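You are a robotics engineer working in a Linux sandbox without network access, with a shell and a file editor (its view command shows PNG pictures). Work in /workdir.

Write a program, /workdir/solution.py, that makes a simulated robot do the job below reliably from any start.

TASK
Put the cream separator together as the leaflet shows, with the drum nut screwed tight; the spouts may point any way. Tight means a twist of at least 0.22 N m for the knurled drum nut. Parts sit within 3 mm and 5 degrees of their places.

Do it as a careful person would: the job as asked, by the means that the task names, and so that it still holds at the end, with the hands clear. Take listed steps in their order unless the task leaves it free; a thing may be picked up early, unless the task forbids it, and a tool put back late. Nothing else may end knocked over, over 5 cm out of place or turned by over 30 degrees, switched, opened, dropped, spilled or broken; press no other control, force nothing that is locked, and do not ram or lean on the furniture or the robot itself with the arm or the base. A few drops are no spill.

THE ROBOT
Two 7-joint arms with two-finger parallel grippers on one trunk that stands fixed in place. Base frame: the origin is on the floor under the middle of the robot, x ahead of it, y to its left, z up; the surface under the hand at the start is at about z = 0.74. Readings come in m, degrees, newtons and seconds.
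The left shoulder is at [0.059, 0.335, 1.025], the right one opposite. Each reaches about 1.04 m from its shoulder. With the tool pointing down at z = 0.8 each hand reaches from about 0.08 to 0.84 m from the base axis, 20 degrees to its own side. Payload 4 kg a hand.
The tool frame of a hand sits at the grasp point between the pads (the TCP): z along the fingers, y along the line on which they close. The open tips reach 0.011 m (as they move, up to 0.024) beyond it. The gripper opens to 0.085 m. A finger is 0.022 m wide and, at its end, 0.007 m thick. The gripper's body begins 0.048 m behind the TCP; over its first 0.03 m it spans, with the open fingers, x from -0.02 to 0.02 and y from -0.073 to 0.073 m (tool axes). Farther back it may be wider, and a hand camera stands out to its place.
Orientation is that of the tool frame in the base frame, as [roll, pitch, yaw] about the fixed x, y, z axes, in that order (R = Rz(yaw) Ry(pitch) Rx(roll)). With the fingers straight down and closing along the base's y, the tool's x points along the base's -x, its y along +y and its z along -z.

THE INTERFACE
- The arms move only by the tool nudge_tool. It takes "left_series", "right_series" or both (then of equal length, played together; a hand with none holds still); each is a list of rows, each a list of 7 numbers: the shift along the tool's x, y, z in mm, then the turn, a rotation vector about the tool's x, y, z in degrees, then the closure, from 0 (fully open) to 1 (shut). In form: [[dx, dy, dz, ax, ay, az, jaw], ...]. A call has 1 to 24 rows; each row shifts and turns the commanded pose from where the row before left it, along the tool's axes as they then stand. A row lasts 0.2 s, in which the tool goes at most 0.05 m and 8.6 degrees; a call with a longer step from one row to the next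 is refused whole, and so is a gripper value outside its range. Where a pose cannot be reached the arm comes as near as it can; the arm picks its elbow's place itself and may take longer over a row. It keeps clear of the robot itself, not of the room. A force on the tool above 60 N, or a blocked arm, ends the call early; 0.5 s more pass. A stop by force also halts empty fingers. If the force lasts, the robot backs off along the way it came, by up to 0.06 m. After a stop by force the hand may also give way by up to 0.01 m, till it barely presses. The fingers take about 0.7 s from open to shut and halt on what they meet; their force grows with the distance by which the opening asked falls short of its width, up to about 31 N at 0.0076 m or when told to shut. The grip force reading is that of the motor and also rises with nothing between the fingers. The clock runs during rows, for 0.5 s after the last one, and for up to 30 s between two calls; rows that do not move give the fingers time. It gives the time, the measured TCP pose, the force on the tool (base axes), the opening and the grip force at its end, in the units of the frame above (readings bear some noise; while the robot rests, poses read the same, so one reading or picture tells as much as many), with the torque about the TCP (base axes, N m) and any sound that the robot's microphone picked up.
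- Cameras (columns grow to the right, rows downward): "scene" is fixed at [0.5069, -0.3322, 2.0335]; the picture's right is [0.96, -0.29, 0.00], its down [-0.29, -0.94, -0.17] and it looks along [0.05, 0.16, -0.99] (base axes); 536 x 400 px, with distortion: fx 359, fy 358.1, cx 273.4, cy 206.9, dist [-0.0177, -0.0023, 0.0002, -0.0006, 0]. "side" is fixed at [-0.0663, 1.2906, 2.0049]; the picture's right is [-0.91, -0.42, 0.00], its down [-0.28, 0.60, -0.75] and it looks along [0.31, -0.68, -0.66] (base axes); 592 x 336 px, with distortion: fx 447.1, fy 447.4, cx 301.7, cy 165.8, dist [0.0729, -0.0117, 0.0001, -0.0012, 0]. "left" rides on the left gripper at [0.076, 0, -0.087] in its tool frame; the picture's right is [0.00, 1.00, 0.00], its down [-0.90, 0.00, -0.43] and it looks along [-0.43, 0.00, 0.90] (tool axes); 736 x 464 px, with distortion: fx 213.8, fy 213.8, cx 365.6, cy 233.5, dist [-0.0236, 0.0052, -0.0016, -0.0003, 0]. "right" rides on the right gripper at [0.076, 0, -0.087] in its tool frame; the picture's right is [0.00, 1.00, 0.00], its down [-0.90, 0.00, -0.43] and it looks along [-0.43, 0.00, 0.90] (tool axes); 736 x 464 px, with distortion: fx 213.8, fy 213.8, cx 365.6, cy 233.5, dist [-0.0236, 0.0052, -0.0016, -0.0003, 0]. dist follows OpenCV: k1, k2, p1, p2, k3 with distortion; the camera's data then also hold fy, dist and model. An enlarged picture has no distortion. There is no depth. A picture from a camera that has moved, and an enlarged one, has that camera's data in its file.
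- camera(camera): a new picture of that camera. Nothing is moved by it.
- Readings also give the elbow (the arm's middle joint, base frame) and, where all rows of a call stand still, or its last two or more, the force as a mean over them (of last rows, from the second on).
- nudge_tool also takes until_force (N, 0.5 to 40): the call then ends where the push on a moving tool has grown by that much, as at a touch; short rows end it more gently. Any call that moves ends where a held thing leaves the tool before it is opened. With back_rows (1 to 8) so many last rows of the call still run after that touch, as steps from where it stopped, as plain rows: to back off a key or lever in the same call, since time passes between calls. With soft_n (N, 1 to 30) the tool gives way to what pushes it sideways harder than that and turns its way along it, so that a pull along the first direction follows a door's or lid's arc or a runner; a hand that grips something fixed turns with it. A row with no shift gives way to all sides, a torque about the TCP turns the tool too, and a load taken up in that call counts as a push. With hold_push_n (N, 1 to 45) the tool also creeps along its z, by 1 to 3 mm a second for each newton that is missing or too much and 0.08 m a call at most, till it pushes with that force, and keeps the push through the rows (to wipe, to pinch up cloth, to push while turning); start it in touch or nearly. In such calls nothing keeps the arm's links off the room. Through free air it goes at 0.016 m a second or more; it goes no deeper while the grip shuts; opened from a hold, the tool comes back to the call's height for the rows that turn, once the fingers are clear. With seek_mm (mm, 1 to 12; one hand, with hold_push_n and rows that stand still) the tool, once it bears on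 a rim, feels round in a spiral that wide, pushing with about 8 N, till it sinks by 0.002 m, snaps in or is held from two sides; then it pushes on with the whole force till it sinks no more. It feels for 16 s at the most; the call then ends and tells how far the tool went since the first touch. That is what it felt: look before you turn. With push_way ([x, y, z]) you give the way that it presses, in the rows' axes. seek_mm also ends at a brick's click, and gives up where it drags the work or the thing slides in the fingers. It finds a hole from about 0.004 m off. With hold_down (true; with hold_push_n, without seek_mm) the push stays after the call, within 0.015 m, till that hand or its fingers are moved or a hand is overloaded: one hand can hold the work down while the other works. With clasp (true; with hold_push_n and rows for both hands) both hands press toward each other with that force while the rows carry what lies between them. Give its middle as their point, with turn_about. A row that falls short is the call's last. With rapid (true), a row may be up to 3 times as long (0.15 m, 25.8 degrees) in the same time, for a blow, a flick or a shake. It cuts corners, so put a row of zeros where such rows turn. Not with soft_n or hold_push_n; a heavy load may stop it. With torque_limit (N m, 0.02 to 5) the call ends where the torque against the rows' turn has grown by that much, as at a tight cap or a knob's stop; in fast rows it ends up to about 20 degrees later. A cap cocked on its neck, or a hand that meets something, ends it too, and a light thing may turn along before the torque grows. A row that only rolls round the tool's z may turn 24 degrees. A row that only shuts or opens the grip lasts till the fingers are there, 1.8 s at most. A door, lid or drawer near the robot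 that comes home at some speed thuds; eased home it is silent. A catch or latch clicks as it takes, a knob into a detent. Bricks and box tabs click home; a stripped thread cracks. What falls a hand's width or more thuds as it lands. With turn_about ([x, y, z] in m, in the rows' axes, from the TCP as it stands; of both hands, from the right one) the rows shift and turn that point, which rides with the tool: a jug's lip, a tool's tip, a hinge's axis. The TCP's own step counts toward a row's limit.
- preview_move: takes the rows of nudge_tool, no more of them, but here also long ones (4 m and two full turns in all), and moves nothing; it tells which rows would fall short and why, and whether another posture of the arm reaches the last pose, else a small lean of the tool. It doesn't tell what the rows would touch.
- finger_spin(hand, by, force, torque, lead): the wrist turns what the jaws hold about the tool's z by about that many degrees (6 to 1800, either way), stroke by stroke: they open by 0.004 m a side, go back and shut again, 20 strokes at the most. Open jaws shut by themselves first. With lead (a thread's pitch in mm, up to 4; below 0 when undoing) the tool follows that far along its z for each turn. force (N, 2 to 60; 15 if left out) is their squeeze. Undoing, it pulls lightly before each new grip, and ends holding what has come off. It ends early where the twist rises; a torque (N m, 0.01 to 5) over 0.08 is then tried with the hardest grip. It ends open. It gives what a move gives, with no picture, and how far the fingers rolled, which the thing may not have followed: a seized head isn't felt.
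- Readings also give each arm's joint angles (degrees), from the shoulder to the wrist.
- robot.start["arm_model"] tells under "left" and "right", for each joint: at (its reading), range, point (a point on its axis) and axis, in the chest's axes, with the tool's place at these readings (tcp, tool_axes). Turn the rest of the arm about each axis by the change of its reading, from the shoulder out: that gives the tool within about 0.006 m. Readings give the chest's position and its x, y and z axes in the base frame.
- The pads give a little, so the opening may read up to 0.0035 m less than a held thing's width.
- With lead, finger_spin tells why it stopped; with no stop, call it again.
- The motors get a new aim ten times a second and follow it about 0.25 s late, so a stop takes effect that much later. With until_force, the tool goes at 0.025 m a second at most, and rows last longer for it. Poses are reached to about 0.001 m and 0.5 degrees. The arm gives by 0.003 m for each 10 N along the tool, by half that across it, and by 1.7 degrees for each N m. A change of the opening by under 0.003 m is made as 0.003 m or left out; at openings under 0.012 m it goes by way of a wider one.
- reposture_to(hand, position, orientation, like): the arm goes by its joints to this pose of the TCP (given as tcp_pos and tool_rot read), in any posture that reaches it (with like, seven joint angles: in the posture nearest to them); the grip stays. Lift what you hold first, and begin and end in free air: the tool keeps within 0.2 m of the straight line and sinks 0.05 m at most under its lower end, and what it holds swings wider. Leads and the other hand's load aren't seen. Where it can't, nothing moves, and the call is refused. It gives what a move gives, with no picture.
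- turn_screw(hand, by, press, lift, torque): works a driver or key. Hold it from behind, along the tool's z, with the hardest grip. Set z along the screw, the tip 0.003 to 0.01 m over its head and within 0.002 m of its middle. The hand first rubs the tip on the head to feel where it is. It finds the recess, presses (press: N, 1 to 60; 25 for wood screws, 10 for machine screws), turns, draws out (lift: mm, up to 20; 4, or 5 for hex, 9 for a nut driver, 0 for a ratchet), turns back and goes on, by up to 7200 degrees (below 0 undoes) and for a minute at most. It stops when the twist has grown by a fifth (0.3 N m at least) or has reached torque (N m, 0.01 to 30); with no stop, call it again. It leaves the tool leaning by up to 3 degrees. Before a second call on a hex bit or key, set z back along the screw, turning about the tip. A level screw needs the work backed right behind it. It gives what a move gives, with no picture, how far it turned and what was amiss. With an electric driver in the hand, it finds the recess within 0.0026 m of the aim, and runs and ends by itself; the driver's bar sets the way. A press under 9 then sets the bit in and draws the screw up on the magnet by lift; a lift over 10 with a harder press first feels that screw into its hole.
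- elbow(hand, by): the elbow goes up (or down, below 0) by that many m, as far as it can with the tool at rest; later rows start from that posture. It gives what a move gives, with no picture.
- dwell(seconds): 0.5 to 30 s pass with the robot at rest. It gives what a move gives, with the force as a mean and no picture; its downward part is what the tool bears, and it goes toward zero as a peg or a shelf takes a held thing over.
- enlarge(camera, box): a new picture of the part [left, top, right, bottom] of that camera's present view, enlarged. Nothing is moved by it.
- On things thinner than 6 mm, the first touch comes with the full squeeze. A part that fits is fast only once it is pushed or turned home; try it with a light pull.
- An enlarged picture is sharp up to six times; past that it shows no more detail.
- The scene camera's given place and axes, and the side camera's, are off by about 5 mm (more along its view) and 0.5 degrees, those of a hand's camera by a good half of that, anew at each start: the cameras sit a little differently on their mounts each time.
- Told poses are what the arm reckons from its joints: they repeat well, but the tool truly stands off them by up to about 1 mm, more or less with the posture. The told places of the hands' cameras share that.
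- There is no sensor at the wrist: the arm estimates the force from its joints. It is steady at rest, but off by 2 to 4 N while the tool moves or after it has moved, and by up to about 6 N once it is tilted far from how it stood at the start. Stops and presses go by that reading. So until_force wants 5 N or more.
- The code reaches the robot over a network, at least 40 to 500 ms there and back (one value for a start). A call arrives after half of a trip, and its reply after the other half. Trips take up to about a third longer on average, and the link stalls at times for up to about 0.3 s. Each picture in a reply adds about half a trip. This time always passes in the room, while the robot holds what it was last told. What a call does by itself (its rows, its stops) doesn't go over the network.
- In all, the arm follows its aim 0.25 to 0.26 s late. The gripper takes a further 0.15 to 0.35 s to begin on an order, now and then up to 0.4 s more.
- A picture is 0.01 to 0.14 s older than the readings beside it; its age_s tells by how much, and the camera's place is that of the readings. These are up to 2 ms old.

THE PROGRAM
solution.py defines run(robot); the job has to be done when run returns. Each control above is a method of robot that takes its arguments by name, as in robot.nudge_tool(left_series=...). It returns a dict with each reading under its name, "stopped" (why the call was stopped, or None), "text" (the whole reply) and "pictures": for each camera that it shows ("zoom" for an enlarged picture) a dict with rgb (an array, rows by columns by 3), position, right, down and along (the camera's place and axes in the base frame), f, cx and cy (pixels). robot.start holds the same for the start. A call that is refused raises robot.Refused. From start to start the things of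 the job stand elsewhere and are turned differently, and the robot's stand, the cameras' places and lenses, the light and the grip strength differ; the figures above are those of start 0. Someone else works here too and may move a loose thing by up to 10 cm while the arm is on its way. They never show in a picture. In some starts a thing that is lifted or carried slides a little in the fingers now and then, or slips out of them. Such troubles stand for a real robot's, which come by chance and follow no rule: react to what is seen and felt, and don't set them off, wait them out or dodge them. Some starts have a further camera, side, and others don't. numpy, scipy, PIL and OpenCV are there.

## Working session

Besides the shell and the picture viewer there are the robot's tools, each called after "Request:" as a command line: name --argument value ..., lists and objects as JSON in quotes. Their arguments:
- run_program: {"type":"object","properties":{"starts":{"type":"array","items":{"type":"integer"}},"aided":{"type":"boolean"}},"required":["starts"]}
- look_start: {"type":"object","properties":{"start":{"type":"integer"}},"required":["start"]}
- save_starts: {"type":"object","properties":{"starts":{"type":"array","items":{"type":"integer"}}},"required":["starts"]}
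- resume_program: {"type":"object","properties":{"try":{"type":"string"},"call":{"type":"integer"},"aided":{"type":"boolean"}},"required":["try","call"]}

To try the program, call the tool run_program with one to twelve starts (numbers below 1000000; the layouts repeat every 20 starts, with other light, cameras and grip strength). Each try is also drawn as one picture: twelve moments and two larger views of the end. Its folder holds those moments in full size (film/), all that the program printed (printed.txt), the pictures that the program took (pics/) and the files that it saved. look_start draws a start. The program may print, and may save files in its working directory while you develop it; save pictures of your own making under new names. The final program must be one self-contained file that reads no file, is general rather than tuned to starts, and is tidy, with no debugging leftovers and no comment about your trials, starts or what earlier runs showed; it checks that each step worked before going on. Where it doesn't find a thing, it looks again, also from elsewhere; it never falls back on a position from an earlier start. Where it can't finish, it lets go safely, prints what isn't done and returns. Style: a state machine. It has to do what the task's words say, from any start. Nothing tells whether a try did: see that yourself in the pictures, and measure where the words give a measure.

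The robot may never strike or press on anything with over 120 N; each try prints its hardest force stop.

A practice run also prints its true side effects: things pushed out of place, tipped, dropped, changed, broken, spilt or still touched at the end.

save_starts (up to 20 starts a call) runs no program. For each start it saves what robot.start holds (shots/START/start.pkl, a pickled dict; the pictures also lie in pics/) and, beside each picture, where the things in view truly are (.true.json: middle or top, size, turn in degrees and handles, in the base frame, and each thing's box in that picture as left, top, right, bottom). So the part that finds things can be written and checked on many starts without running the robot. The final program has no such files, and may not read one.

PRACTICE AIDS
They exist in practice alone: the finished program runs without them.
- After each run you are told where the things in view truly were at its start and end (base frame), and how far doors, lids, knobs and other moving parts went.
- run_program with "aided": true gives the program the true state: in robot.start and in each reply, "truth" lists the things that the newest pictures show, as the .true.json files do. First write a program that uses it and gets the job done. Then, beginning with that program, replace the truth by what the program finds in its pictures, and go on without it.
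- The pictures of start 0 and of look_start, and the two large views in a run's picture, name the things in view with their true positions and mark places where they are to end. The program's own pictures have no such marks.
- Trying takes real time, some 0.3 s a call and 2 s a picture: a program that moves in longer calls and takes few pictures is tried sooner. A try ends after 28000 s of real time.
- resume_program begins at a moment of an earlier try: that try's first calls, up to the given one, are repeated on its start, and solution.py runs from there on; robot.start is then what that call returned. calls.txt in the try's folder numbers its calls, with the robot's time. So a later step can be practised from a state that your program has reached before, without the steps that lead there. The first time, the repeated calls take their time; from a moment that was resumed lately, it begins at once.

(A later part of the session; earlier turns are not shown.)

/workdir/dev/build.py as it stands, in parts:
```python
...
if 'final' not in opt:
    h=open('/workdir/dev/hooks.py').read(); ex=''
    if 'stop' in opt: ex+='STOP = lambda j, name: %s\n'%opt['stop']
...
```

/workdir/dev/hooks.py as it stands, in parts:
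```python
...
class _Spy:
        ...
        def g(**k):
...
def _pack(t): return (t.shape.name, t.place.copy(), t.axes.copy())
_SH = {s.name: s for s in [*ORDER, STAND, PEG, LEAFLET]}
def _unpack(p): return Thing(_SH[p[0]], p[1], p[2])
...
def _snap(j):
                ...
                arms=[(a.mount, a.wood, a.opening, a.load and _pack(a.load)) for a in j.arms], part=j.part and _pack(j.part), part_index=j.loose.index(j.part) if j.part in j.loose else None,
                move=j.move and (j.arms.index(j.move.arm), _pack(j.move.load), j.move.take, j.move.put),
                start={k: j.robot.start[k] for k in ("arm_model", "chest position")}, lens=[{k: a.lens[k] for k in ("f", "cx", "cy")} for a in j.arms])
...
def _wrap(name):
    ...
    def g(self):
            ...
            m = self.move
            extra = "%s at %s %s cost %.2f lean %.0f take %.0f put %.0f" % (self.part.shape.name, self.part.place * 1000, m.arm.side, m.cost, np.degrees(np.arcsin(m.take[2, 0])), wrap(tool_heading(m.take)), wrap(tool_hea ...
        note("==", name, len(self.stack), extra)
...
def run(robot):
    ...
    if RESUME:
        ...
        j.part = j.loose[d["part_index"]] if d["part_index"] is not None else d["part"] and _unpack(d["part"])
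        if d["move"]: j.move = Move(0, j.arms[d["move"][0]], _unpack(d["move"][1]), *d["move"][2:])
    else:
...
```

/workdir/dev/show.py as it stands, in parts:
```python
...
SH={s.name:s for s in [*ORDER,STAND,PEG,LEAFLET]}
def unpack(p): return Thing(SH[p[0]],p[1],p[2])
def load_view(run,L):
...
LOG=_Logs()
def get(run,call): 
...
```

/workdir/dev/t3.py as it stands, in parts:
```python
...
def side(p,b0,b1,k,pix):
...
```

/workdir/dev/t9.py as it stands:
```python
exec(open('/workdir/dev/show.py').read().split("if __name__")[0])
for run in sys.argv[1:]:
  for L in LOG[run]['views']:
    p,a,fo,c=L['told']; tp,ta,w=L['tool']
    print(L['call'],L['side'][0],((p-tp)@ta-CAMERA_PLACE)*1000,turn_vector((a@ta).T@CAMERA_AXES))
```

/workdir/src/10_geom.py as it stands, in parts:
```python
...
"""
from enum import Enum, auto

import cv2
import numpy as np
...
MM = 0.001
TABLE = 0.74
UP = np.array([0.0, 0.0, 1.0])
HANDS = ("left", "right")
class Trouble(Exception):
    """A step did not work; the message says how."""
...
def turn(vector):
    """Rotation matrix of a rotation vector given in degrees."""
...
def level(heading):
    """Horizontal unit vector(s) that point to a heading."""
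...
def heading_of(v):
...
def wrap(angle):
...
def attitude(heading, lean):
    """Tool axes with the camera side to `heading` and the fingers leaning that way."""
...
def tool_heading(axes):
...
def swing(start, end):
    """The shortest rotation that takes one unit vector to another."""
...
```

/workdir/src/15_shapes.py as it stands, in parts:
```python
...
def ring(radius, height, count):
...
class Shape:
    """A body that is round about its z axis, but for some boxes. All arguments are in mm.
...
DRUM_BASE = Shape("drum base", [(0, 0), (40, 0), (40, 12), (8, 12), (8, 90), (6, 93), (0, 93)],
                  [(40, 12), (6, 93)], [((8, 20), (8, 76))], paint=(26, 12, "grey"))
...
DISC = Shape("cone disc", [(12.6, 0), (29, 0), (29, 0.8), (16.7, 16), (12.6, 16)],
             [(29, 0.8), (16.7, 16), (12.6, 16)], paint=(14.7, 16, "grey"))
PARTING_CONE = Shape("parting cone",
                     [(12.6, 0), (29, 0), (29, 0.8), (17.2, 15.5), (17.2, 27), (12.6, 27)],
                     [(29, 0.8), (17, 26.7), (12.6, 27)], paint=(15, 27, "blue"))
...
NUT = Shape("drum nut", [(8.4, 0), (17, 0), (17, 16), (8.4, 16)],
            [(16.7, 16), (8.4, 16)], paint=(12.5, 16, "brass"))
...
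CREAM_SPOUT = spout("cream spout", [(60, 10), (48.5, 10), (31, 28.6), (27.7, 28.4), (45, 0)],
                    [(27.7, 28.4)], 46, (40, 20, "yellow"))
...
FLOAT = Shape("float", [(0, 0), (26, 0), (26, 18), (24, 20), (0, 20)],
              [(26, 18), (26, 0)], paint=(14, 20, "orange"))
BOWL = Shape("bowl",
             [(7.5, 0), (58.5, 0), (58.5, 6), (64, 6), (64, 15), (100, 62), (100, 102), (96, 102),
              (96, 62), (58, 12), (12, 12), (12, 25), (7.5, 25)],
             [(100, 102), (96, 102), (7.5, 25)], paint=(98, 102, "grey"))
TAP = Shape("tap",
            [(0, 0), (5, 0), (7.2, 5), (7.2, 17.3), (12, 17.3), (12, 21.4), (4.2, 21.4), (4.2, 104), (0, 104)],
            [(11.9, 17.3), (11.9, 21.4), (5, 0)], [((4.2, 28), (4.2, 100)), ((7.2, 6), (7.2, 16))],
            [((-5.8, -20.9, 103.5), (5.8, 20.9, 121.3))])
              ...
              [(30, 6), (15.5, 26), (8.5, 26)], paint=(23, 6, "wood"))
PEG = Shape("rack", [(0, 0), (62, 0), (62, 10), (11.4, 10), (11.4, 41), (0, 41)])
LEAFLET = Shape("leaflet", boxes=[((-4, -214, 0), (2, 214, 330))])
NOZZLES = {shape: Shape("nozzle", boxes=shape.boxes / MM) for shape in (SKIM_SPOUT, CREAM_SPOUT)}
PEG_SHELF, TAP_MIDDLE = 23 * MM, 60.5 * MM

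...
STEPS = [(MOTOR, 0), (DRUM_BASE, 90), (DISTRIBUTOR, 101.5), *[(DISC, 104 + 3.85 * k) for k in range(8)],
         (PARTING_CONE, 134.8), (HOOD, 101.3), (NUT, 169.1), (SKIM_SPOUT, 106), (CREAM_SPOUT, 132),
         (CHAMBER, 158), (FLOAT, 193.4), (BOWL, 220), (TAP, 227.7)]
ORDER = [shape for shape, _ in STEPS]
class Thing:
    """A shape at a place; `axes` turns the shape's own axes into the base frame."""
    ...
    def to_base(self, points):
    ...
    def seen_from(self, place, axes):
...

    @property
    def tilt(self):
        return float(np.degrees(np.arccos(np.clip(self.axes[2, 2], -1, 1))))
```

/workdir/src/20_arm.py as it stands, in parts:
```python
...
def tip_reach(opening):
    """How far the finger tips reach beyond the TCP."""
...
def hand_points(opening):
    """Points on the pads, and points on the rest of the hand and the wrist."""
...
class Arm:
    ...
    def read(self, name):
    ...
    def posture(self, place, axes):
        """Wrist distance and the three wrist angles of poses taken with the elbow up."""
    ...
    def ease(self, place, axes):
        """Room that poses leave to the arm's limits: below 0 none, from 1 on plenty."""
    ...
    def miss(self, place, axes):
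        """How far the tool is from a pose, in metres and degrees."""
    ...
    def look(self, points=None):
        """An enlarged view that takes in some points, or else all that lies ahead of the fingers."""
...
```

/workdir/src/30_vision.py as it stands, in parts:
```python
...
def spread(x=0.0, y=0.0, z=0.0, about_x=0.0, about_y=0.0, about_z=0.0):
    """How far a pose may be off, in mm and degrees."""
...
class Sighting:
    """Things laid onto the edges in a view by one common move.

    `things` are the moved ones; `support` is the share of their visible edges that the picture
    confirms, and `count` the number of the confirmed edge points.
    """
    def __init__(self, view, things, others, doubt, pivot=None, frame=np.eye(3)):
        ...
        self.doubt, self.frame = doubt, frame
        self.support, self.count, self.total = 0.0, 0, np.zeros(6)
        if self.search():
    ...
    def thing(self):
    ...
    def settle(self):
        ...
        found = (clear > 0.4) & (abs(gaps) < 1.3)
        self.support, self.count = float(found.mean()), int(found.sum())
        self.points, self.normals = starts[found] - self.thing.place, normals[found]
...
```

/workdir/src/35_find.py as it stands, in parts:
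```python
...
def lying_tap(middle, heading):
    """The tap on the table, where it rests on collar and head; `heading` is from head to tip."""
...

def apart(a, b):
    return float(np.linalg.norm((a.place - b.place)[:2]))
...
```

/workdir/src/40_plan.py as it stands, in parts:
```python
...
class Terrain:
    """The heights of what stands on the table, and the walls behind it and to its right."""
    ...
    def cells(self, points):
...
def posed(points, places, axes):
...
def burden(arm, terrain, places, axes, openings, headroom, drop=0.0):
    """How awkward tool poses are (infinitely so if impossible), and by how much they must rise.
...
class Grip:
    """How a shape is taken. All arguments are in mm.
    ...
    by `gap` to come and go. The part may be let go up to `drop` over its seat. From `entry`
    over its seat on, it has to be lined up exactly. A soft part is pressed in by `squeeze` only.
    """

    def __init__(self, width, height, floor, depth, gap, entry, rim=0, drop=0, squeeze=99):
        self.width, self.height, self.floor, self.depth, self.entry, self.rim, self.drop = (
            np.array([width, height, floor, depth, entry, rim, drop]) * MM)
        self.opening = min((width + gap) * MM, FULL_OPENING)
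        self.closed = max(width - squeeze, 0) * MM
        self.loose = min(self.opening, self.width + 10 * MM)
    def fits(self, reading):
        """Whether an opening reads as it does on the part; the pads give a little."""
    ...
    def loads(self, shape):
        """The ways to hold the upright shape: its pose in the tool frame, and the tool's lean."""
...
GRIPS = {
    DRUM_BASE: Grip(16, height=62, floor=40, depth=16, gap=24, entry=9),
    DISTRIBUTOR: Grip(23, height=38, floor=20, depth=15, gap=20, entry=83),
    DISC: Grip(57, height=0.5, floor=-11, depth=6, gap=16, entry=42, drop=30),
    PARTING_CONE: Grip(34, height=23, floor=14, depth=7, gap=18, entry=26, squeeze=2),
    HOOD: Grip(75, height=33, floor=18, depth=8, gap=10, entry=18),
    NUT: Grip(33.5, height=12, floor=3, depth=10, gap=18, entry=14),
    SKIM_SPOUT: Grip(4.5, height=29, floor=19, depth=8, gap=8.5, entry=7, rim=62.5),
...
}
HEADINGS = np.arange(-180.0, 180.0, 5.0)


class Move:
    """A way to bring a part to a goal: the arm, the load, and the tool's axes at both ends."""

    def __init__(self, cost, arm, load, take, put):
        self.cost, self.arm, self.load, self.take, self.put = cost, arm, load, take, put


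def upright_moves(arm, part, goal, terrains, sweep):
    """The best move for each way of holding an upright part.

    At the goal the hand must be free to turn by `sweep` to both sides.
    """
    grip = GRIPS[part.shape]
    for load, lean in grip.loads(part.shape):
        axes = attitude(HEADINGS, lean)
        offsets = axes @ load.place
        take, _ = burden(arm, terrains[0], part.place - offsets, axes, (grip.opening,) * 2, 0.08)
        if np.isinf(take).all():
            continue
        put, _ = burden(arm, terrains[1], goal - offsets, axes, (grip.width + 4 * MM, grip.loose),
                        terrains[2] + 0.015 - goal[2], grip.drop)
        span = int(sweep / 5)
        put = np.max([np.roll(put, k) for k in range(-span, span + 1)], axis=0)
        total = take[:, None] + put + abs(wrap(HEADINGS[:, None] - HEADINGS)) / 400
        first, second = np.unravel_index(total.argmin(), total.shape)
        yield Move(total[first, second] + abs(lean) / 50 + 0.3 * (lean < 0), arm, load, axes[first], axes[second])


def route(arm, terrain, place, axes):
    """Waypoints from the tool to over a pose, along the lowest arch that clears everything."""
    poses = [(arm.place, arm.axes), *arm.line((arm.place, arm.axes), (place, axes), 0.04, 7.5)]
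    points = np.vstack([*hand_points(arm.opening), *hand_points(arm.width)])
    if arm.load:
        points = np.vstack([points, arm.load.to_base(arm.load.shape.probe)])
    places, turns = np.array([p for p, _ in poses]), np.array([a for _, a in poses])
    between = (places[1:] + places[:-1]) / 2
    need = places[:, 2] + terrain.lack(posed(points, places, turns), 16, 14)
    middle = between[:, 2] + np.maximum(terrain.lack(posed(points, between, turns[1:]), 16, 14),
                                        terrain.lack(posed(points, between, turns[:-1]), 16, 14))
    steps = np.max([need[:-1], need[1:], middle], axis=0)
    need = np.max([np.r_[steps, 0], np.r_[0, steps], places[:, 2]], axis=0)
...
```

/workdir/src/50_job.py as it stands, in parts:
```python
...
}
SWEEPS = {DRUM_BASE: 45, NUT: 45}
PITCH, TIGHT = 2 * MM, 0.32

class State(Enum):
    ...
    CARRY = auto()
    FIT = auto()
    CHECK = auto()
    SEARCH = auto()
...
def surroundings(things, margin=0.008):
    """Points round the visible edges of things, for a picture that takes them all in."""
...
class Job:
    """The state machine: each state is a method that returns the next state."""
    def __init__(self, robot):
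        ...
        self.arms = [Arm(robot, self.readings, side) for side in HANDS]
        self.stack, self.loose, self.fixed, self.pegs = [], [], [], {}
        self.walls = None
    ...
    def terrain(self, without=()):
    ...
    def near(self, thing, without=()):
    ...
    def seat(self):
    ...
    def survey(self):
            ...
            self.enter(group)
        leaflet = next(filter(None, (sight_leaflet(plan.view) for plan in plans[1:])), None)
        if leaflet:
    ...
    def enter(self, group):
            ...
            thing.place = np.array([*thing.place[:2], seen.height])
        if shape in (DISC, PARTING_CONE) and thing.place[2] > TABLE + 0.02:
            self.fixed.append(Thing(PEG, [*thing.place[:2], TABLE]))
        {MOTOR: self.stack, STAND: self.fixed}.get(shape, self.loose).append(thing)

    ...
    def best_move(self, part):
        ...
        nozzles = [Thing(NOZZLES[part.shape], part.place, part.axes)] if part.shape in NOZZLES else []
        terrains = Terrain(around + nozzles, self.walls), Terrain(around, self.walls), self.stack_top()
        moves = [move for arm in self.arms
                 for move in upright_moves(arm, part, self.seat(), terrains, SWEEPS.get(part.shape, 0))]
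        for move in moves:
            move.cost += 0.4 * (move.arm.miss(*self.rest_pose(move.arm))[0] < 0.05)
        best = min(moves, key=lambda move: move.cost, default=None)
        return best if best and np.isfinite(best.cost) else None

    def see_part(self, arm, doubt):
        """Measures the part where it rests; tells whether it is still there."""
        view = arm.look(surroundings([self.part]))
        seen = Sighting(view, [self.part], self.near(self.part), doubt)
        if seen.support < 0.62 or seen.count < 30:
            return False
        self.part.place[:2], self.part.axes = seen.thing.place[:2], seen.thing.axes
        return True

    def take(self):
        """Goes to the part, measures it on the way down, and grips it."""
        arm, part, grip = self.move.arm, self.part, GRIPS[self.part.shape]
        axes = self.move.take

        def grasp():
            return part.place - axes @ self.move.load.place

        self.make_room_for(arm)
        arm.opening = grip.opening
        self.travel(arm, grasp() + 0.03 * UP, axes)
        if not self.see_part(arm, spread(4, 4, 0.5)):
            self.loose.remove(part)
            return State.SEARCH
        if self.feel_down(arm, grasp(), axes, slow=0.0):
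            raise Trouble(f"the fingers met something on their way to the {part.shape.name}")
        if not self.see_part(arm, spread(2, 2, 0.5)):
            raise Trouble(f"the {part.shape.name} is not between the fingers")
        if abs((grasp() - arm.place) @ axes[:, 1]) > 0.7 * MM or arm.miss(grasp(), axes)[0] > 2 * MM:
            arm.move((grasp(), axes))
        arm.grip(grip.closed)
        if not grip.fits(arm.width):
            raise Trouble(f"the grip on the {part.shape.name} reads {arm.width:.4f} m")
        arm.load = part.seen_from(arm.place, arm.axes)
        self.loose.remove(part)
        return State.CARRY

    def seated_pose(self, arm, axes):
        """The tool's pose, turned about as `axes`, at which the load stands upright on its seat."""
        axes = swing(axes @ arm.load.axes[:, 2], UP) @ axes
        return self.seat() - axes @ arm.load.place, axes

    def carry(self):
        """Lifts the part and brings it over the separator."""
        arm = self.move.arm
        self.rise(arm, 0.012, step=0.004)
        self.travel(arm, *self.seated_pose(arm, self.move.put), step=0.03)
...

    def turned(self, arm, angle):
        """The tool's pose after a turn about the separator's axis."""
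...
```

```bash
cd /workdir && python3 - <<'EOF'
import re
s=open('/workdir/src/30_vision.py').read()
s=s.replace('''    `things` are the moved ones; `support` is the share of their visible edges that the picture
    confirms, and `count` the number of the confirmed edge points.''','''    `things` are the moved ones; `shown` is the number of their edge points that nothing hides,
    `count` the number that the picture confirms, and `support` their share.''')
s=s.replace("self.support, self.count, self.total = 0.0, 0, np.zeros(6)","self.support, self.shown, self.count, self.total = 0.0, 0, 0, np.zeros(6)")
s=s.replace("self.support, self.count = float(found.mean()), int(found.sum())","self.support, self.shown, self.count = float(found.mean()), len(found), int(found.sum())")
open('/workdir/src/30_vision.py','w').write(s)

s=open('/workdir/src/40_plan.py').read()
a=s.index("class Move:"); b=s.index("def route(")
s=s[:a]+'''class Move:
    """A way to bring a part to its seat, or to a `spot` on the table.

    `load` is the part's pose in the tool frame, and `put` the tool's axes at the end.
    """

    def __init__(self, cost, arm, load, put, spot=None):
        self.cost, self.arm, self.load, self.put, self.spot = cost, arm, load, put, spot


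def holding(thing, load):
    """The tool's pose at which a load is where a thing is."""
    axes = thing.axes @ load.axes.T
    return thing.place - axes @ load.place, axes


def seat_burden(arm, load, axes, goal, terrain, top):
    grip = GRIPS[load.shape]
    return burden(arm, terrain, goal - axes @ load.place, axes, (grip.width + 4 * MM, grip.loose),
                  top + 0.015 - goal[2], grip.drop)[0]


def upright_moves(arm, part, goal, terrains, top):
    """The best move for each way of holding an upright part."""
    grip = GRIPS[part.shape]
    for load, lean in grip.loads(part.shape):
        axes = attitude(HEADINGS, lean)
        places = part.place - axes @ load.place
        take = burden(arm, terrains[0], places, axes, (grip.opening,) * 2, 0.08)[0]
        if np.isinf(take).all():
            continue
        put, span = seat_burden(arm, load, axes, goal, terrains[1], top), grip.sweep // 5
        put = np.max([np.roll(put, k) for k in range(-span, span + 1)], axis=0)
        total = take[:, None] + put + abs(wrap(HEADINGS[:, None] - HEADINGS)) / 400
        first, second = np.unravel_index(total.argmin(), total.shape)
        yield Move(total[first, second] + abs(lean) / 50 + 0.3 * (lean < 0), arm,
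                   part.seen_from(places[first], axes[first]), axes[second])


def tap_load(heading, lean):
    """The lying tap in a tool that has its head between the pads; heading 0 is toward the tip."""
    tap, axes, slant = lying_tap((0, 0), 0), attitude(heading, lean), np.sin(np.radians(lean))
    tips = tap.to_base(GRIPS[TAP].height * UP) + 0.0105 * slant * level(heading)
    tips[2] = TABLE + 2 * MM + 0.011 * abs(slant)
    return tap.seen_from(tips - tip_reach(GRIPS[TAP].width) * axes[:, 2], axes)


def lying_burden(arm, load, taps, terrain):
    places, axes = map(np.array, zip(*(holding(tap, load) for tap in taps)))
    return burden(arm, terrain, places, axes, (GRIPS[TAP].opening,) * 2, 0.06)[0]


def tap_moves(arms, tap, goal, terrain, top):
    """Moves that stand the tap in its socket, or else first lay it down where that can be done."""
    middles = np.mgrid[0.42:0.72:0.04, -0.5:0.5:0.04].reshape(2, -1).T
    spots = [lying_tap(middle, heading) for middle in middles for heading in HEADINGS[12:61:3]]
    lack = terrain.lack(np.array([spot.to_base(TAP.probe) for spot in spots]), 30, 0)
    taps = [tap] + [spot for spot, rise in zip(spots, lack) if rise < 2 * MM]
    onward = np.full(len(taps), np.inf)
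    for arm in arms:
        for lean in (45, 50, 55):
            load, axes = tap_load(0, lean), attitude(HEADINGS, lean - 93)
            put = seat_burden(arm, load, axes, goal, terrain, top)
            costs = lying_burden(arm, load, taps, terrain) + put.min()
            onward = np.minimum(onward, costs)
            yield Move(costs[0], arm, load, axes[put.argmin()])
    for arm in arms:
        for heading, lean in np.ndindex(2, 7):
            load = tap_load(180 * heading, 12 * lean - 24)
            costs = lying_burden(arm, load, taps, terrain)
            total = costs[0] + costs + onward + [apart(spot, tap) for spot in taps]
            spot = taps[total[1:].argmin() + 1]
            yield Move(total[1:].min() + 3, arm, load, holding(spot, load)[1], spot)


'''+s[b:]
s=s.replace('''    over its seat on, it has to be lined up exactly. A soft part is pressed in by `squeeze` only.
    """

    def __init__(self, width, height, floor, depth, gap, entry, rim=0, drop=0, squeeze=99):''','''    over its seat on, it has to be lined up exactly. A soft part is pressed in by `squeeze` only.
    On the seat the hand must be free to turn by `sweep` degrees to both sides.
    """

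    def __init__(self, width, height, floor, depth, gap, entry, rim=0, drop=0, squeeze=99, sweep=0):''')
s=s.replace("self.closed = max(width - squeeze, 0) * MM","self.closed, self.sweep = max(width - squeeze, 0) * MM, sweep")
s=s.replace("gap=24, entry=9)","gap=24, entry=9, sweep=45)").replace("gap=18, entry=14)","gap=18, entry=14, sweep=45)")
open('/workdir/src/40_plan.py','w').write(s)

s=open('/workdir/src/50_job.py').read()
s=s.replace("SWEEPS = {DRUM_BASE: 45, NUT: 45}\n","")
s=s.replace("    FIT = auto()\n","    LAY = auto()\n    FIT = auto()\n")
s=s.replace('''        terrains = Terrain(around + nozzles, self.walls), Terrain(around, self.walls), self.stack_top()
        moves = [move for arm in self.arms
                 for move in upright_moves(arm, part, self.seat(), terrains, SWEEPS.get(part.shape, 0))]
''','''        terrains = Terrain(around + nozzles, self.walls), Terrain(around, self.walls)
        if part.shape is TAP:
            moves = list(tap_moves(self.arms, part, self.seat(), terrains[1], self.seat()[2] + 0.11))
        else:
            moves = [move for arm in self.arms
                     for move in upright_moves(arm, part, self.seat(), terrains, self.stack_top())]
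''')
a=s.index("    def see_part("); b=s.index("    def turned(")
s=s[:a]+'''    def see_part(self, arm, doubt):
        """Measures the part where it rests, to within `doubt` mm; tells whether it is there."""
        part, view = self.part, arm.look(surroundings([self.part]))
        doubt = spread(doubt, doubt, 0.5, about_z=doubt * (part.shape is TAP))
        seen = Sighting(view, [part], self.near(part), doubt, part.middle)
        if seen.support < 0.62 or seen.count < 30:
            return False
        part.place[:2], part.axes = seen.thing.place[:2], seen.thing.axes
        return True

    def take(self):
        """Goes to the part, measures it on the way down, and grips it."""
        arm, part, load, grip = self.move.arm, self.part, self.move.load, GRIPS[self.part.shape]
        self.make_room_for(arm)
        arm.opening = grip.opening
        place, axes = holding(part, load)
        self.travel(arm, place + 0.03 * UP, axes)
        if not self.see_part(arm, 4):
            self.loose.remove(part)
            return State.SEARCH
        if self.feel_down(arm, *holding(part, load), slow=0.0):
            raise Trouble(f"the fingers met something on their way to the {part.shape.name}")
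        if not self.see_part(arm, 2):
            raise Trouble(f"the {part.shape.name} is not between the fingers")
        place, axes = holding(part, load)
        if abs((place - arm.place) @ axes[:, 1]) > 0.7 * MM or arm.miss(place, axes)[0] > 1.5 * MM:
            arm.move((place, axes))
        arm.grip(grip.closed)
        if not grip.fits(arm.width):
            raise Trouble(f"the grip on the {part.shape.name} reads {arm.width:.4f} m")
        arm.load = part.seen_from(arm.place, arm.axes)
        self.loose.remove(part)
        return State.CARRY

    def seated_pose(self, arm, axes):
        """The tool's pose, turned about as `axes`, at which the load stands upright on its seat."""
        axes = swing(axes @ arm.load.axes[:, 2], UP) @ axes
        return self.seat() - axes @ arm.load.place, axes

    def carry(self):
        """Lifts the part and brings it over the separator."""
        arm = self.move.arm
        self.rise(arm, 0.012, step=0.004)
        if self.move.spot:
            self.travel(arm, *holding(self.move.spot, arm.load), step=0.03)
            return State.LAY
        place, axes = self.seated_pose(arm, self.move.put)
        if self.part.shape is BOWL:
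            # Over its seat the bowl hides the separator, so that is measured from beside it.
            aside = np.array([*self.seat()[:2], place[2]])
            if arm.ease(aside + 0.03 * UP, axes) > 0:
                self.travel(arm, aside, axes, step=0.03)
                self.measure(arm, 1.5)
                place, axes = self.seated_pose(arm, self.move.put)
        self.travel(arm, place, axes, step=0.03)
        return State.FIT

    def lay(self):
        """Lays the part down on its spot."""
        arm = self.move.arm
        place, axes = holding(self.move.spot, arm.load)
        self.feel_down(arm, place - MM * UP, axes)
        arm.load = None
        arm.grip(GRIPS[self.part.shape].opening)
        self.loose.append(self.move.spot)
        self.rise(arm, 0.035)
        return State.CHOOSE

    def measure(self, arm, doubt):
        """Measures the load in the fingers and the separator under it, in one picture."""
        held, grip = arm.held, GRIPS[arm.load.shape]
        if not grip.fits(arm.width):
            raise Trouble(f"the {held.shape.name} has left the fingers")
        rim = max(self.stack, key=lambda thing: (thing.shape.radius > 0.06, thing.place[2]))
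        top = ring(rim.shape.circles[0, 0] + 0.005, rim.shape.height, 24)[0]
        if held.shape is TAP:
            top = ring(0.03, 0.02, 12)[0]
        view = arm.look(np.vstack([surroundings([held], 0.005), rim.to_base(top)]))
        pads = arm.place + (tip_reach(arm.width) - 0.008) * arm.axes[:, 2]
        load = Sighting(view, [held], self.stack, doubt * spread(2, 1, 2, 2, 3, 2), pads, arm.axes)
        if load.support < 0.5:
            raise Trouble(f"the {held.shape.name} is not seen in the fingers")
        arm.load = load.thing.seen_from(arm.place, arm.axes)
        stack = Sighting(view, self.stack, [load.thing], doubt * spread(2.5, 2.5, 0.5))
        if stack.shown > 25:
            if stack.support < 0.5:
                raise Trouble("the separator is not where it was")
            self.shift_stack(stack.thing.place - self.stack[0].place)

    def fit(self):
        """Lines the part up, lowers it onto its seat by touch, and lets it go."""
        arm, grip = self.move.arm, GRIPS[self.part.shape]
        self.measure(arm, 1.5)
        place, axes = self.seated_pose(arm, arm.axes)
        entry = place + (grip.entry + 0.004) * UP
        entry[2] = min(entry[2], arm.place[2] - 0.003)
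        if self.feel_down(arm, entry, axes, slow=0.0):
            raise Trouble(f"the {self.part.shape.name} met something over its seat")
        self.measure(arm, 0.7)
        place, axes = self.seated_pose(arm, arm.axes)
        if grip.drop:
            _, rise = burden(arm, self.terrain(), place[None], axes[None], (grip.width + 4 * MM, grip.loose), 0)
            self.feel_down(arm, place + rise[0] * UP, axes, slow=0.0)
        else:
            self.feel_down(arm, place - 0.005 * UP, axes, slow=0.016)
            if self.part.shape is DRUM_BASE:
                self.find_square(arm, place[2])
            elif self.part.shape is NUT:
                self.screw(arm)
            if arm.place[2] - place[2] > 0.0025:
                raise Trouble(f"the {self.part.shape.name} sticks {arm.place[2] - place[2]:.4f} m over its seat")
        self.part = Thing(self.part.shape, self.seat(), arm.held.axes)
        arm.load = None
        arm.grip(grip.loose)
        return State.CHECK

'''+s[b:]
open('/workdir/src/50_job.py','w').write(s)
s=open('/workdir/src/15_shapes.py').read()
s=s.replace('''    @property
    def tilt(self):''','''    @property
    def middle(self):
        return self.to_base(self.shape.height / 2 * UP)

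    @property
    def tilt(self):''')
s=s.replace("(CREAM_SPOUT, 132)","(CREAM_SPOUT, 131.8)").replace("(FLOAT, 193.4)","(FLOAT, 194)")
open('/workdir/src/15_shapes.py','w').write(s)
s=open('/workdir/dev/hooks.py').read()
s=s.replace("_pack(j.move.load), j.move.take, j.move.put)","_pack(j.move.load), j.move.put, j.move.spot and _pack(j.move.spot))")
s=s.replace('''*d["move"][2:])''','''d["move"][2], d["move"][3] and _unpack(d["move"][3]) if not isinstance(d["move"][3], np.ndarray) else None)''')
s=s.replace("            m = self.move\n","            m = self.move; m.take = holding(self.part, m.load)[1]\n")
s=s.replace('''wrap(tool_heading(m.put)))''','''wrap(tool_heading(m.put))) + (" spot %s" % (m.spot.place * 1000) if m.spot else "")''')
open('/workdir/dev/hooks.py','w').write(s)
EOF
cat > dev/t11.py <<'EOF'
"""offline plan of all the steps from the first CHOOSE snapshot of runs"""
exec(open('/workdir/dev/show.py').read().split("if __name__")[0])
def note(*a): pass
class R: Refused=KeyError
def job(d):
    r=R(); r.start=dict(d['start']); r.start['pictures']={h:None for h in HANDS}
    j=Job(r)
    for a in j.arms:
        p,ax=j.rest_pose(a); j.readings[a.side+'_tcp_pos']=p; j.readings[a.side+'_tool_rot']=Rotation.from_matrix(ax).as_euler('xyz',degrees=True); j.readings[a.side+'_grip_width']=0.085
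    j.stack,j.loose,j.fixed=([unpack(p) for p in d[k]] for k in('stack','loose','fixed')); j.walls=d['walls']; return j
def desc(j):
    m=j.move; take=holding(j.part,m.load)[1]
    return '%s:%s%.1f L%d %d>%d%s'%(j.part.shape.name.split()[-1][:4],m.arm.side[0],m.cost,round(np.degrees(np.arcsin(take[2,0]))),wrap(tool_heading(take)),wrap(tool_heading(m.put)),' lay(%d,%d)'%tuple(m.spot.middle[:2]*1000) if m.spot else '')
if __name__=='__main__':
  for run in sys.argv[1:]:
    d=[s for n,s in LOG[run]['snaps'] if n=='CHOOSE'][0]; j=job(d); out=[]
    tap=[t for t in j.loose if t.shape is TAP]
    while len(j.stack)<len(STEPS):
        shape=ORDER[len(j.stack)]; t=time.time()
        try: st=j.choose()
        except Trouble as e: st=None
        if st is State.TAKE:
            if shape is TAP or j.move.cost>2.6 : out.append(desc(j))
            j.loose.remove(j.part)
            if j.move.spot: j.loose.append(j.move.spot); continue
            ax=j.move.put@j.move.load.axes
        else:
            out.append(('MISSING ' if st else 'INFEASIBLE ')+shape.name); ax=np.eye(3)
            if not st: j.loose.remove([t for t in j.loose if t.shape is shape][0])
        j.stack.append(Thing(shape,j.seat(),swing(ax[:,2],UP)@ax))
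    print(run[5:],'motor',np.round(j.stack[0].place[:2]*1000),'tap',[(np.round(t.middle[:2]*1000),round(heading_of(-t.axes[:,2]))) for t in tap],' | '.join(out),'%.1fs'%(time.time()-t))
EOF
python3 dev/t11.py runs/009_start10; grep "== CHOOSE 18" runs/017_start10/out.txt; python3 dev/build.py resume=runs/017_start10:367
```

```text
009_start10 motor [ 629. -206.] tap [(array([722.,  41.]), 0)] INFEASIBLE tap 1.5s
 768.9 #367 == CHOOSE 18 
resume in CHOOSE 18
1543 lines
```

```bash
cd /workdir && cat > dev/t12.py <<'EOF'
exec(open('/workdir/dev/t11.py').read().split("if __name__")[0])
d=[s for n,s in LOG['runs/017_start10']['snaps'] if n=='CHOOSE'][-1]; j=job(d)
j.loose=[t for t in j.loose if t.shape is TAP]; j.stack.append(Thing(BOWL,j.seat())); tap=j.loose[0]; T=j.terrain([tap])
print([(t.shape.name,t.place) for t in j.fixed if t.shape is not PEG])
for arm in j.arms:
  for lean in (45,50,55):
    load=tap_load(0,lean); axes=attitude(HEADINGS,lean-93); pl=j.seat()-axes@load.place
    put=seat_burden(arm,load,axes,j.seat(),T,j.seat()[2]+.11)
    e=np.minimum(arm.ease(pl,axes),arm.ease(pl+.125*UP,axes)); k=e.argmax()
    pads,body=hand_points(.052)
    print(arm.side,lean,'put',put.min(),HEADINGS[np.isfinite(put)],'ease',e.max(),HEADINGS[k],'lack',T.lack(posed(pads,pl[k],axes[k]),2,1),T.lack(posed(body,pl[k],axes[k]),4,3), (axes[0]@load.axes)[:,2])
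    p,a=holding(tap,load); pads,body=hand_points(.06)
    print('   take',lying_burden(arm,load,[tap],T),arm.ease(p,a),np.round(arm.posture(p,a),2),T.lack(posed(pads,p,a),2,1),T.lack(posed(body,p,a),4,3))
EOF
python3 dev/t12.py
```

```text
Traceback (most recent call last):
  File "/workdir/dev/t12.py", line 1, in <module>
    exec(open('/workdir/dev/t11.py').read().split("if __name__")[0])
    ~~~~^^^^^^^^^^^^^^^^^^^^^^^^^^^^^^^^^^^^^^^^^^^^^^^^^^^^^^^^^^^^
  File "<string>", line 2
    exec(open('/workdir/dev/show.py').read().split("
                                                   ^
SyntaxError: unterminated string literal (detected at line 2)
```

```bash
cd /workdir && sed -i "s/^if __name__=='__main__':/if MAIN==__file__[-8:]:/" dev/show.py dev/t11.py && python3 - <<'EOF'
s=open('dev/show.py').read(); s=s.replace("if MAIN==__file__[-8:]:","if __file__.endswith('show.py'):"); open('dev/show.py','w').write(s)
s=open('dev/t11.py').read(); s=s.replace("if MAIN==__file__[-8:]:","if __file__.endswith('t11.py'):").replace('.split("if __name__")[0]',''); open('dev/t11.py','w').write(s)
for f in ('dev/t12.py','dev/t9.py'):
    s=open(f).read().replace('.split("if __name__")[0]',''); open(f,'w').write(s)
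EOF
python3 dev/t12.py
```

```text
[('stand', array([0.7245, 0.0028, 0.74  ])), ('leaflet', array([0.8619, 0.0747, 0.74  ]))]
left 45 put 1.5533848733589453 [100. 105. 110. 115. 120. 125. 150. 155. 160. 165. 170. 175.] ease 0.506000679373887 105.0 lack -0.0924326711134551 -0.048864619726987746 [0.0026 0.     1.    ]
   take [inf] 0.2721696947431781 [   0.48  113.78   28.99 -146.39] 0.006673715755811438 -0.013854967838277332
left 50 put 2.8065196638127077 [110. 115. 120. 150. 155. 160. 165.] ease 0.24154221618441396 160.0 lack -0.09255383780703408 -0.054661795833928384 [0.0026 0.     1.    ]
   take [inf] 0.061366403610185215 [   0.47  122.55   36.01 -156.87] 0.006885315829742056 -0.005446403555173673
left 55 put inf [] ease -0.069292125121504 150.0 lack -0.09278759868422615 -0.06015977138092765 [0.0026 0.     1.    ]
   take [inf] -0.07917484691131677 [   0.46  127.73   43.56 -163.96] 0.0071130098291060095 0.0011972016080072923
right 45 put 0.35672814436532596 [-180. -175. -160. -155. -150. -145. -140. -135. -130. -125. -120. -115. -110. -105. -100.  -95.  -90.  115.  120.  125.  130.  135.  140.  145.  150.  155.  160.  165.  170.  175.] ease 1.3166132296225432 -100.0 lack -0.0924326711134551 -0.048864619726987746 [0.0026 0.     1.    ]
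   take [inf] 0.6250733237031756 [  0.53 -93.85  29.49 128.75] 0.006673715755811438 -0.013854967838277332
right 50 put 0.39828662756455113 [-180. -155. -150. -145. -140. -135. -130. -125. -120. -115. -110. -105. -100.  -95.  -90.  115.  120.  125.  130.  135.  140.  145.  150.  155.  160.  165.  170.  175.] ease 1.2055036547018734 -105.0 lack -0.09255383780703408 -0.054661795833928384 [0.0026 0.     1.    ]
   take [inf] 0.365994517525819 [   0.52 -105.46   34.5   141.7 ] 0.006885315829742056 -0.005446403555173673
right 55 put 0.4486674374692744 [-180. -155. -150. -145. -140. -135. -130. -125. -120. -115. -110. -105. -100.  -95.  120.  125.  130.  135.  140.  145.  150.  155.  160.  165.  170.  175.] ease 1.1254795561965885 -105.0 lack -0.09278759868422615 -0.06015977138092765 [0.0026 0.     1.    ]
   take [inf] 0.18043974332554058 [   0.51 -113.29   40.57  150.98] 0.0071130098291060095 0.0011972016080072923
```

```bash
cd /workdir && python3 - <<'EOF'
s=open('/workdir/src/40_plan.py').read()
s=s.replace('''    def __init__(self, cost, arm, load, put, spot=None):
        self.cost, self.arm, self.load, self.put, self.spot = cost, arm, load, put, spot''','''    def __init__(self, cost, arm, grip, load, put, spot=None):
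        self.cost, self.arm, self.grip = cost, arm, grip
        self.load, self.put, self.spot = load, put, spot''')
s=s.replace('''0.3 * (lean < 0), arm,
''','''0.3 * (lean < 0), arm, grip,
''')
a=s.index("def tap_load("); b=s.index("def route(")
s=s[:a]+'''def tap_load(grip, heading, lean):
    """The lying tap in a tool that has it between the pads; heading 0 is toward the tip."""
    tap, axes, slant = lying_tap((0, 0), 0), attitude(heading, lean), np.sin(np.radians(lean))
    tips = tap.to_base(grip.height * UP) + 0.0105 * slant * level(heading)
    tips[2] = TABLE + 2 * MM + 0.011 * abs(slant)
    return tap.seen_from(tips - tip_reach(grip.width) * axes[:, 2], axes)


def tap_moves(arms, tap, goal, terrain, top):
    """Moves that stand the tap in its socket, or else first lay it down where that can be done."""
    middles = np.mgrid[0.42:0.74:0.04, -0.5:0.5:0.04].reshape(2, -1).T
    spots = [lying_tap(middle, heading) for middle in middles for heading in range(-120, 121, 15)]
    lack = terrain.lack(np.array([spot.to_base(TAP.probe) for spot in spots]), 30, 0)
    taps = [tap] + [spot for spot, rise in zip(spots, lack) if rise < 2 * MM]
    places, turns = np.array([t.place for t in taps]), np.array([t.axes for t in taps])

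    def costs(arm, grip, load, which=slice(None)):
        axes = turns[which] @ load.axes.T
        return burden(arm, terrain, places[which] - axes @ load.place, axes, (grip.opening,) * 2, 0.06)[0]

    onward, grip = np.full(len(taps), np.inf), GRIPS[TAP]
    for arm, lean in product(arms, (45, 50, 55)):
        load, axes = tap_load(grip, 0, lean), attitude(HEADINGS, lean - 93)
        put = seat_burden(arm, load, axes, goal, terrain, top)
        total = costs(arm, grip, load) + put.min()
        onward = np.minimum(onward, total)
        yield Move(total[0], arm, grip, load, axes[put.argmin()])
    onward += np.linalg.norm(places - tap.place, axis=1)
    good = 1 + np.argsort(onward[1:])[:300]
    for arm, grip, heading, lean in product(arms, STEM_GRIPS, (0, 180), range(-24, 49, 12)):
        load = tap_load(grip, heading, lean)
        take = costs(arm, grip, load, [0])[0]
        if len(good) and np.isfinite(take):
            total = take + costs(arm, grip, load, good) + onward[good] + abs(lean) / 50
            spot = taps[good[total.argmin()]]
            yield Move(total.min() + 2, arm, grip, load, holding(spot, load)[1], spot)


'''+s[b:]
s=s.replace('''HEADINGS = np''','''STEM_GRIPS = [Grip(8.4, height, floor=0, depth=0, gap=14, entry=0) for height in (55, 68, 80)]
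HEADINGS = np''')
open('/workdir/src/40_plan.py','w').write(s)
s=open('/workdir/src/10_geom.py').read()
s=s.replace("from enum import Enum, auto\n","from enum import Enum, auto\nfrom itertools import product\n")
open('/workdir/src/10_geom.py','w').write(s)
s=open('/workdir/src/15_shapes.py').read()
s=s.replace('''PEG = Shape("rack", [(0, 0), (62, 0), (62, 10), (11.4, 10), (11.4, 41), (0, 41)])''','''PEG = Shape("peg", [(0, 0), (11.4, 0), (11.4, 41), (0, 41)], boxes=[((-45, -45, 0), (45, 45, 10))])''')
s=s.replace("PEG_SHELF, TAP_MIDDLE = 23 * MM, 60.5 * MM","PEG_SHELF, PEG_PITCH, TAP_MIDDLE = 23 * MM, 88 * MM, 60.5 * MM")
open('/workdir/src/15_shapes.py','w').write(s)
s=open('/workdir/src/35_find.py').read()
s=s.replace('''def apart(a, b):''','''def drying_board(cones):
    """The board with its three by three pegs, from the cones that are on it."""
    places = np.array([cone.place for cone in cones]) * [1, 1, 0]
    gaps = (places[:, None] - places).reshape(-1, 3)
    gaps = gaps[abs(np.linalg.norm(gaps, axis=1) - PEG_PITCH) < 0.005]
    axes = turn(heading_of(level(4 * heading_of(gaps)).sum(axis=0)) / 4 * UP)
    return [Thing(PEG, place + TABLE * UP, axes) for place in places]


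def apart(a, b):''')
open('/workdir/src/35_find.py','w').write(s)
s=open('/workdir/src/50_job.py').read()
s=s.replace('''        if shape in (DISC, PARTING_CONE) and thing.place[2] > TABLE + 0.02:
            self.fixed.append(Thing(PEG, [*thing.place[:2], TABLE]))
''','')
s=s.replace('''        leaflet = next(''','''        self.fixed += drying_board([thing for thing in self.loose if thing.shape in (DISC, PARTING_CONE)])
        leaflet = next(''')
s=s.replace("self.stack, self.loose, self.fixed, self.pegs = [], [], [], {}","self.stack, self.loose, self.fixed = [], [], []")
s=s.replace("self.move.load, GRIPS[self.part.shape]","self.move.load, self.move.grip").replace("arm.grip(GRIPS[self.part.shape].opening)","arm.grip(self.move.grip.opening)")
s=s.replace("arm.held, GRIPS[arm.load.shape]","arm.held, self.move.grip").replace("self.move.arm, GRIPS[self.part.shape]","self.move.arm, self.move.grip")
open('/workdir/src/50_job.py','w').write(s)
s=open('/workdir/dev/hooks.py').read()
s=s.replace("j.move.spot and _pack(j.move.spot))","j.move.spot and _pack(j.move.spot), j.move.grip.__dict__)")
a=s.index('        if d["move"]: j.move'); b=s.index("\n",a)
s=s[:a]+'''        if d["move"] and len(d["move"]) > 4:
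            m = d["move"]; g = Grip(1, 1, 1, 1, 1, 1); g.__dict__.update(m[4])
            j.move = Move(0, j.arms[m[0]], g if m[3] else GRIPS[_SH[m[1][0]]], _unpack(m[1]), m[2], m[3] and _unpack(m[3]))
        pegs = [t for t in j.fixed if t.shape is PEG]; j.fixed = [t for t in j.fixed if t not in pegs] + drying_board(pegs)'''+s[b:]
open('/workdir/dev/hooks.py','w').write(s)
s=open('/workdir/dev/t11.py').read()
s=s.replace("j.walls=d['walls']; return j","j.walls=d['walls']\n    pegs=[t for t in j.fixed if t.shape is PEG]; j.fixed=[t for t in j.fixed if t not in pegs]+drying_board(pegs); return j")
open('/workdir/dev/t11.py','w').write(s)
EOF
python3 dev/t11.py runs/009_start10; python3 dev/build.py resume=runs/017_start10:367
```

```text
resume in CHOOSE 18
1559 lines
Traceback (most recent call last):
  File "/workdir/dev/t11.py", line 17, in <module>
    d=[s for n,s in LOG[run]['snaps'] if n=='CHOOSE'][0]; j=job(d); out=[]
                                                            ~~~^^^
  File "/workdir/dev/t11.py", line 10, in job
    j.stack,j.loose,j.fixed=([unpack(p) for p in d[k]] for k in('stack','loose','fixed')); j.walls=d['walls']
    ^^^^^^^^^^^^^^^^^^^^^^^
  File "/workdir/dev/t11.py", line 10, in <genexpr>
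    j.stack,j.loose,j.fixed=([unpack(p) for p in d[k]] for k in('stack','loose','fixed')); j.walls=d['walls']
                              ~~~~~~^^^
  File "<string>", line 4, in unpack
KeyError: 'rack'
```

Request:
resume_program --try "017_start10" --call 367

```text
start 10: the program crashed; ended at 769 s after 0 calls; force stops 0; side effects: none; picture: runs/018_start10/film.png
truly, at the start (base frame, m): separator motor base middle [0.629, -0.207, 0.796], turned -95.0 degrees; drum base middle [0.445, -0.035, 0.787], turned -167.0 degrees; brass distributor middle [0.451, -0.217, 0.768], turned -155.0 degrees; cone disc middle [0.457, 0.245, 0.771], turned -79.0 degrees; cone disc middle [0.474, 0.158, 0.771], turned -79.0 degrees; cone disc middle [0.49, 0.072, 0.771], turned -79.0 degrees; cone disc middle [0.544, 0.261, 0.771], turned -79.0 degrees; cone disc middle [0.56, 0.174, 0.771], turned -79.0 degrees; cone disc middle [0.576, 0.088, 0.771], turned -79.0 degrees; cone disc middle [0.63, 0.277, 0.771], turned -79.0 degrees; cone disc middle [0.647, 0.191, 0.771], turned -79.0 degrees; blue parting cone middle [0.663, 0.104, 0.776], turned -79.0 degrees; drum hood middle [0.696, -0.409, 0.774], turned -69.0 degrees; white skim spout middle [0.462, -0.42, 0.756], turned 0.0 degrees; yellow cream spout middle [0.891, -0.319, 0.756], turned 157.0 degrees; float chamber middle [0.663, -0.639, 0.774], turned 65.0 degrees
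truly, at the end (base frame, m): separator motor base middle [0.629, -0.207, 0.796], turned -95.0 degrees; drum base middle [0.629, -0.207, 0.875], turned 171.0 degrees; brass distributor middle [0.63, -0.207, 0.869], turned -161.0 degrees; cone disc middle [0.629, -0.208, 0.879], turned -88.0 degrees; blue parting cone middle [0.629, -0.208, 0.888], turned -91.0 degrees; drum hood middle [0.629, -0.207, 0.875], turned -77.0 degrees; white skim spout middle [0.632, -0.237, 0.862], turned 6.0 degrees; yellow cream spout middle [0.627, -0.185, 0.888], turned -174.0 degrees; float chamber middle [0.629, -0.207, 0.932], turned 65.0 degrees; orange float middle [0.629, -0.208, 0.944], turned -28.0 degrees; milk hopper middle [0.929, -0.572, 0.79], turned -158.0 degrees; black tap key middle [0.714, 0.041, 0.75], turned -90.0 degrees; knurled drum nut middle [0.629, -0.207, 0.917], turned 136.0 degrees; tap key stand middle [0.725, 0.002, 0.753], turned -79.0 degrees
Traceback (most recent call last):
  File "solution.py", line 1545, in run
    j.stack, j.loose, j.fixed = ([_unpack(p) for p in d[k]] for k in ("stack", "loose", "fixed")); j.walls = d["walls"]
    ^^^^^^^^^^^^^^^^^^^^^^^^^
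  File "solution.py", line 1545, in <genexpr>
    j.stack, j.loose, j.fixed = ([_unpack(p) for p in d[k]] for k in ("stack", "loose", "fixed")); j.walls = d["walls"]
                                  ~~~~~~~^^^
  File "solution.py", line 1495, in _unpack
    def _unpack(p): return Thing(_SH[p[0]], p[1], p[2])
                                 ~~~^^^^^^
KeyError: 'rack'
```

```bash
cd /workdir; cat runs/018_start10/out.txt | cut -c1-200
```

```text
(no output)
```

```bash
cd /workdir && sed -i 's/^def _unpack/_SH["rack"] = PEG\ndef _unpack/' dev/hooks.py && sed -i 's/^def unpack/SH["rack"]=PEG\ndef unpack/' dev/show.py && python3 dev/t11.py runs/009_start10; python3 dev/build.py resume=runs/017_start10:367; python3 -m pyflakes solution.py 2>&1 | head
```

```text
009_start10 motor [ 629. -206.] tap [(array([722.,  41.]), 0)] INFEASIBLE tap 0.6s
resume in CHOOSE 18
1560 lines
python3.13: No module named pyflakes
```

```bash
cd /workdir && cat > dev/t12.py <<'EOF'
exec(open('/workdir/dev/t11.py').read())
d=[s for n,s in LOG['runs/017_start10']['snaps'] if n=='CHOOSE'][-1]; j=job(d)
j.loose=[t for t in j.loose if t.shape is TAP]; j.stack.append(Thing(BOWL,j.seat())); tap=j.loose[0]; T=j.terrain([tap])
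print(tap.place,tap.axes)
for arm,g,h,lean in product(j.arms[1:],STEM_GRIPS,(0,),(0,24,48)):
    load=tap_load(g,h,lean); p,a=holding(tap,load); pads,body=hand_points(g.opening)
    print(arm.side,g.height,lean,'   take',round(arm.ease(p,a),2),T.lack(posed(pads,p,a),2,1),T.lack(posed(body,p,a),4,3))
im=cv2.applyColorMap(np.uint8(np.clip((T.heights-TABLE)/0.04,0,1)*255),cv2.COLORMAP_JET)
c=T.cells(tap.to_base(TAP.cloud)); im[c]=255
cv2.imwrite('dev/o.png',cv2.resize(im[230:500,470:730][::-1,::-1],None,fx=2,fy=2,interpolation=0))
EOF
python3 dev/t12.py
```

```text
[0.7744 0.0418 0.7529] [[-0.0549 -0.0087 -0.9985]
 [-0.0005  1.     -0.0087]
 [ 0.9985  0.     -0.0549]]
right 0.055 0    take -1.02 0.017790699527324705 -0.01120926661723709
right 0.055 24    take 1.38 0.01617692130061199 -0.012380005567787289
right 0.055 48    take 0.71 0.020176023150546563 -0.008837867477192951
right 0.068 0    take -0.7 0.017790699527324705 -0.01120926661723709
right 0.068 24    take 1.29 0.00946576668986121 -0.018074318570848513
right 0.068 48    take 0.64 0.004859956468544868 -0.012337530134989616
right 0.08 0    take -0.4 0.004790718600810928 -0.01120926661723709
right 0.08 24    take 1.22 0.002414000017246898 -0.022685665385008158
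right 0.08 48    take 0.59 0.00417605033026458 -0.012337530134989616
```

View /workdir/dev/o.png

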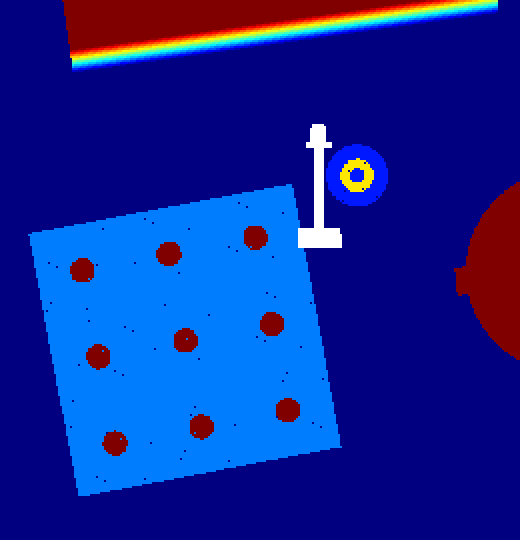

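```bash
cd /workdir && python3 dev/build.py 'stop=len(j.stack)>=3'
```

```text
1560 lines
```

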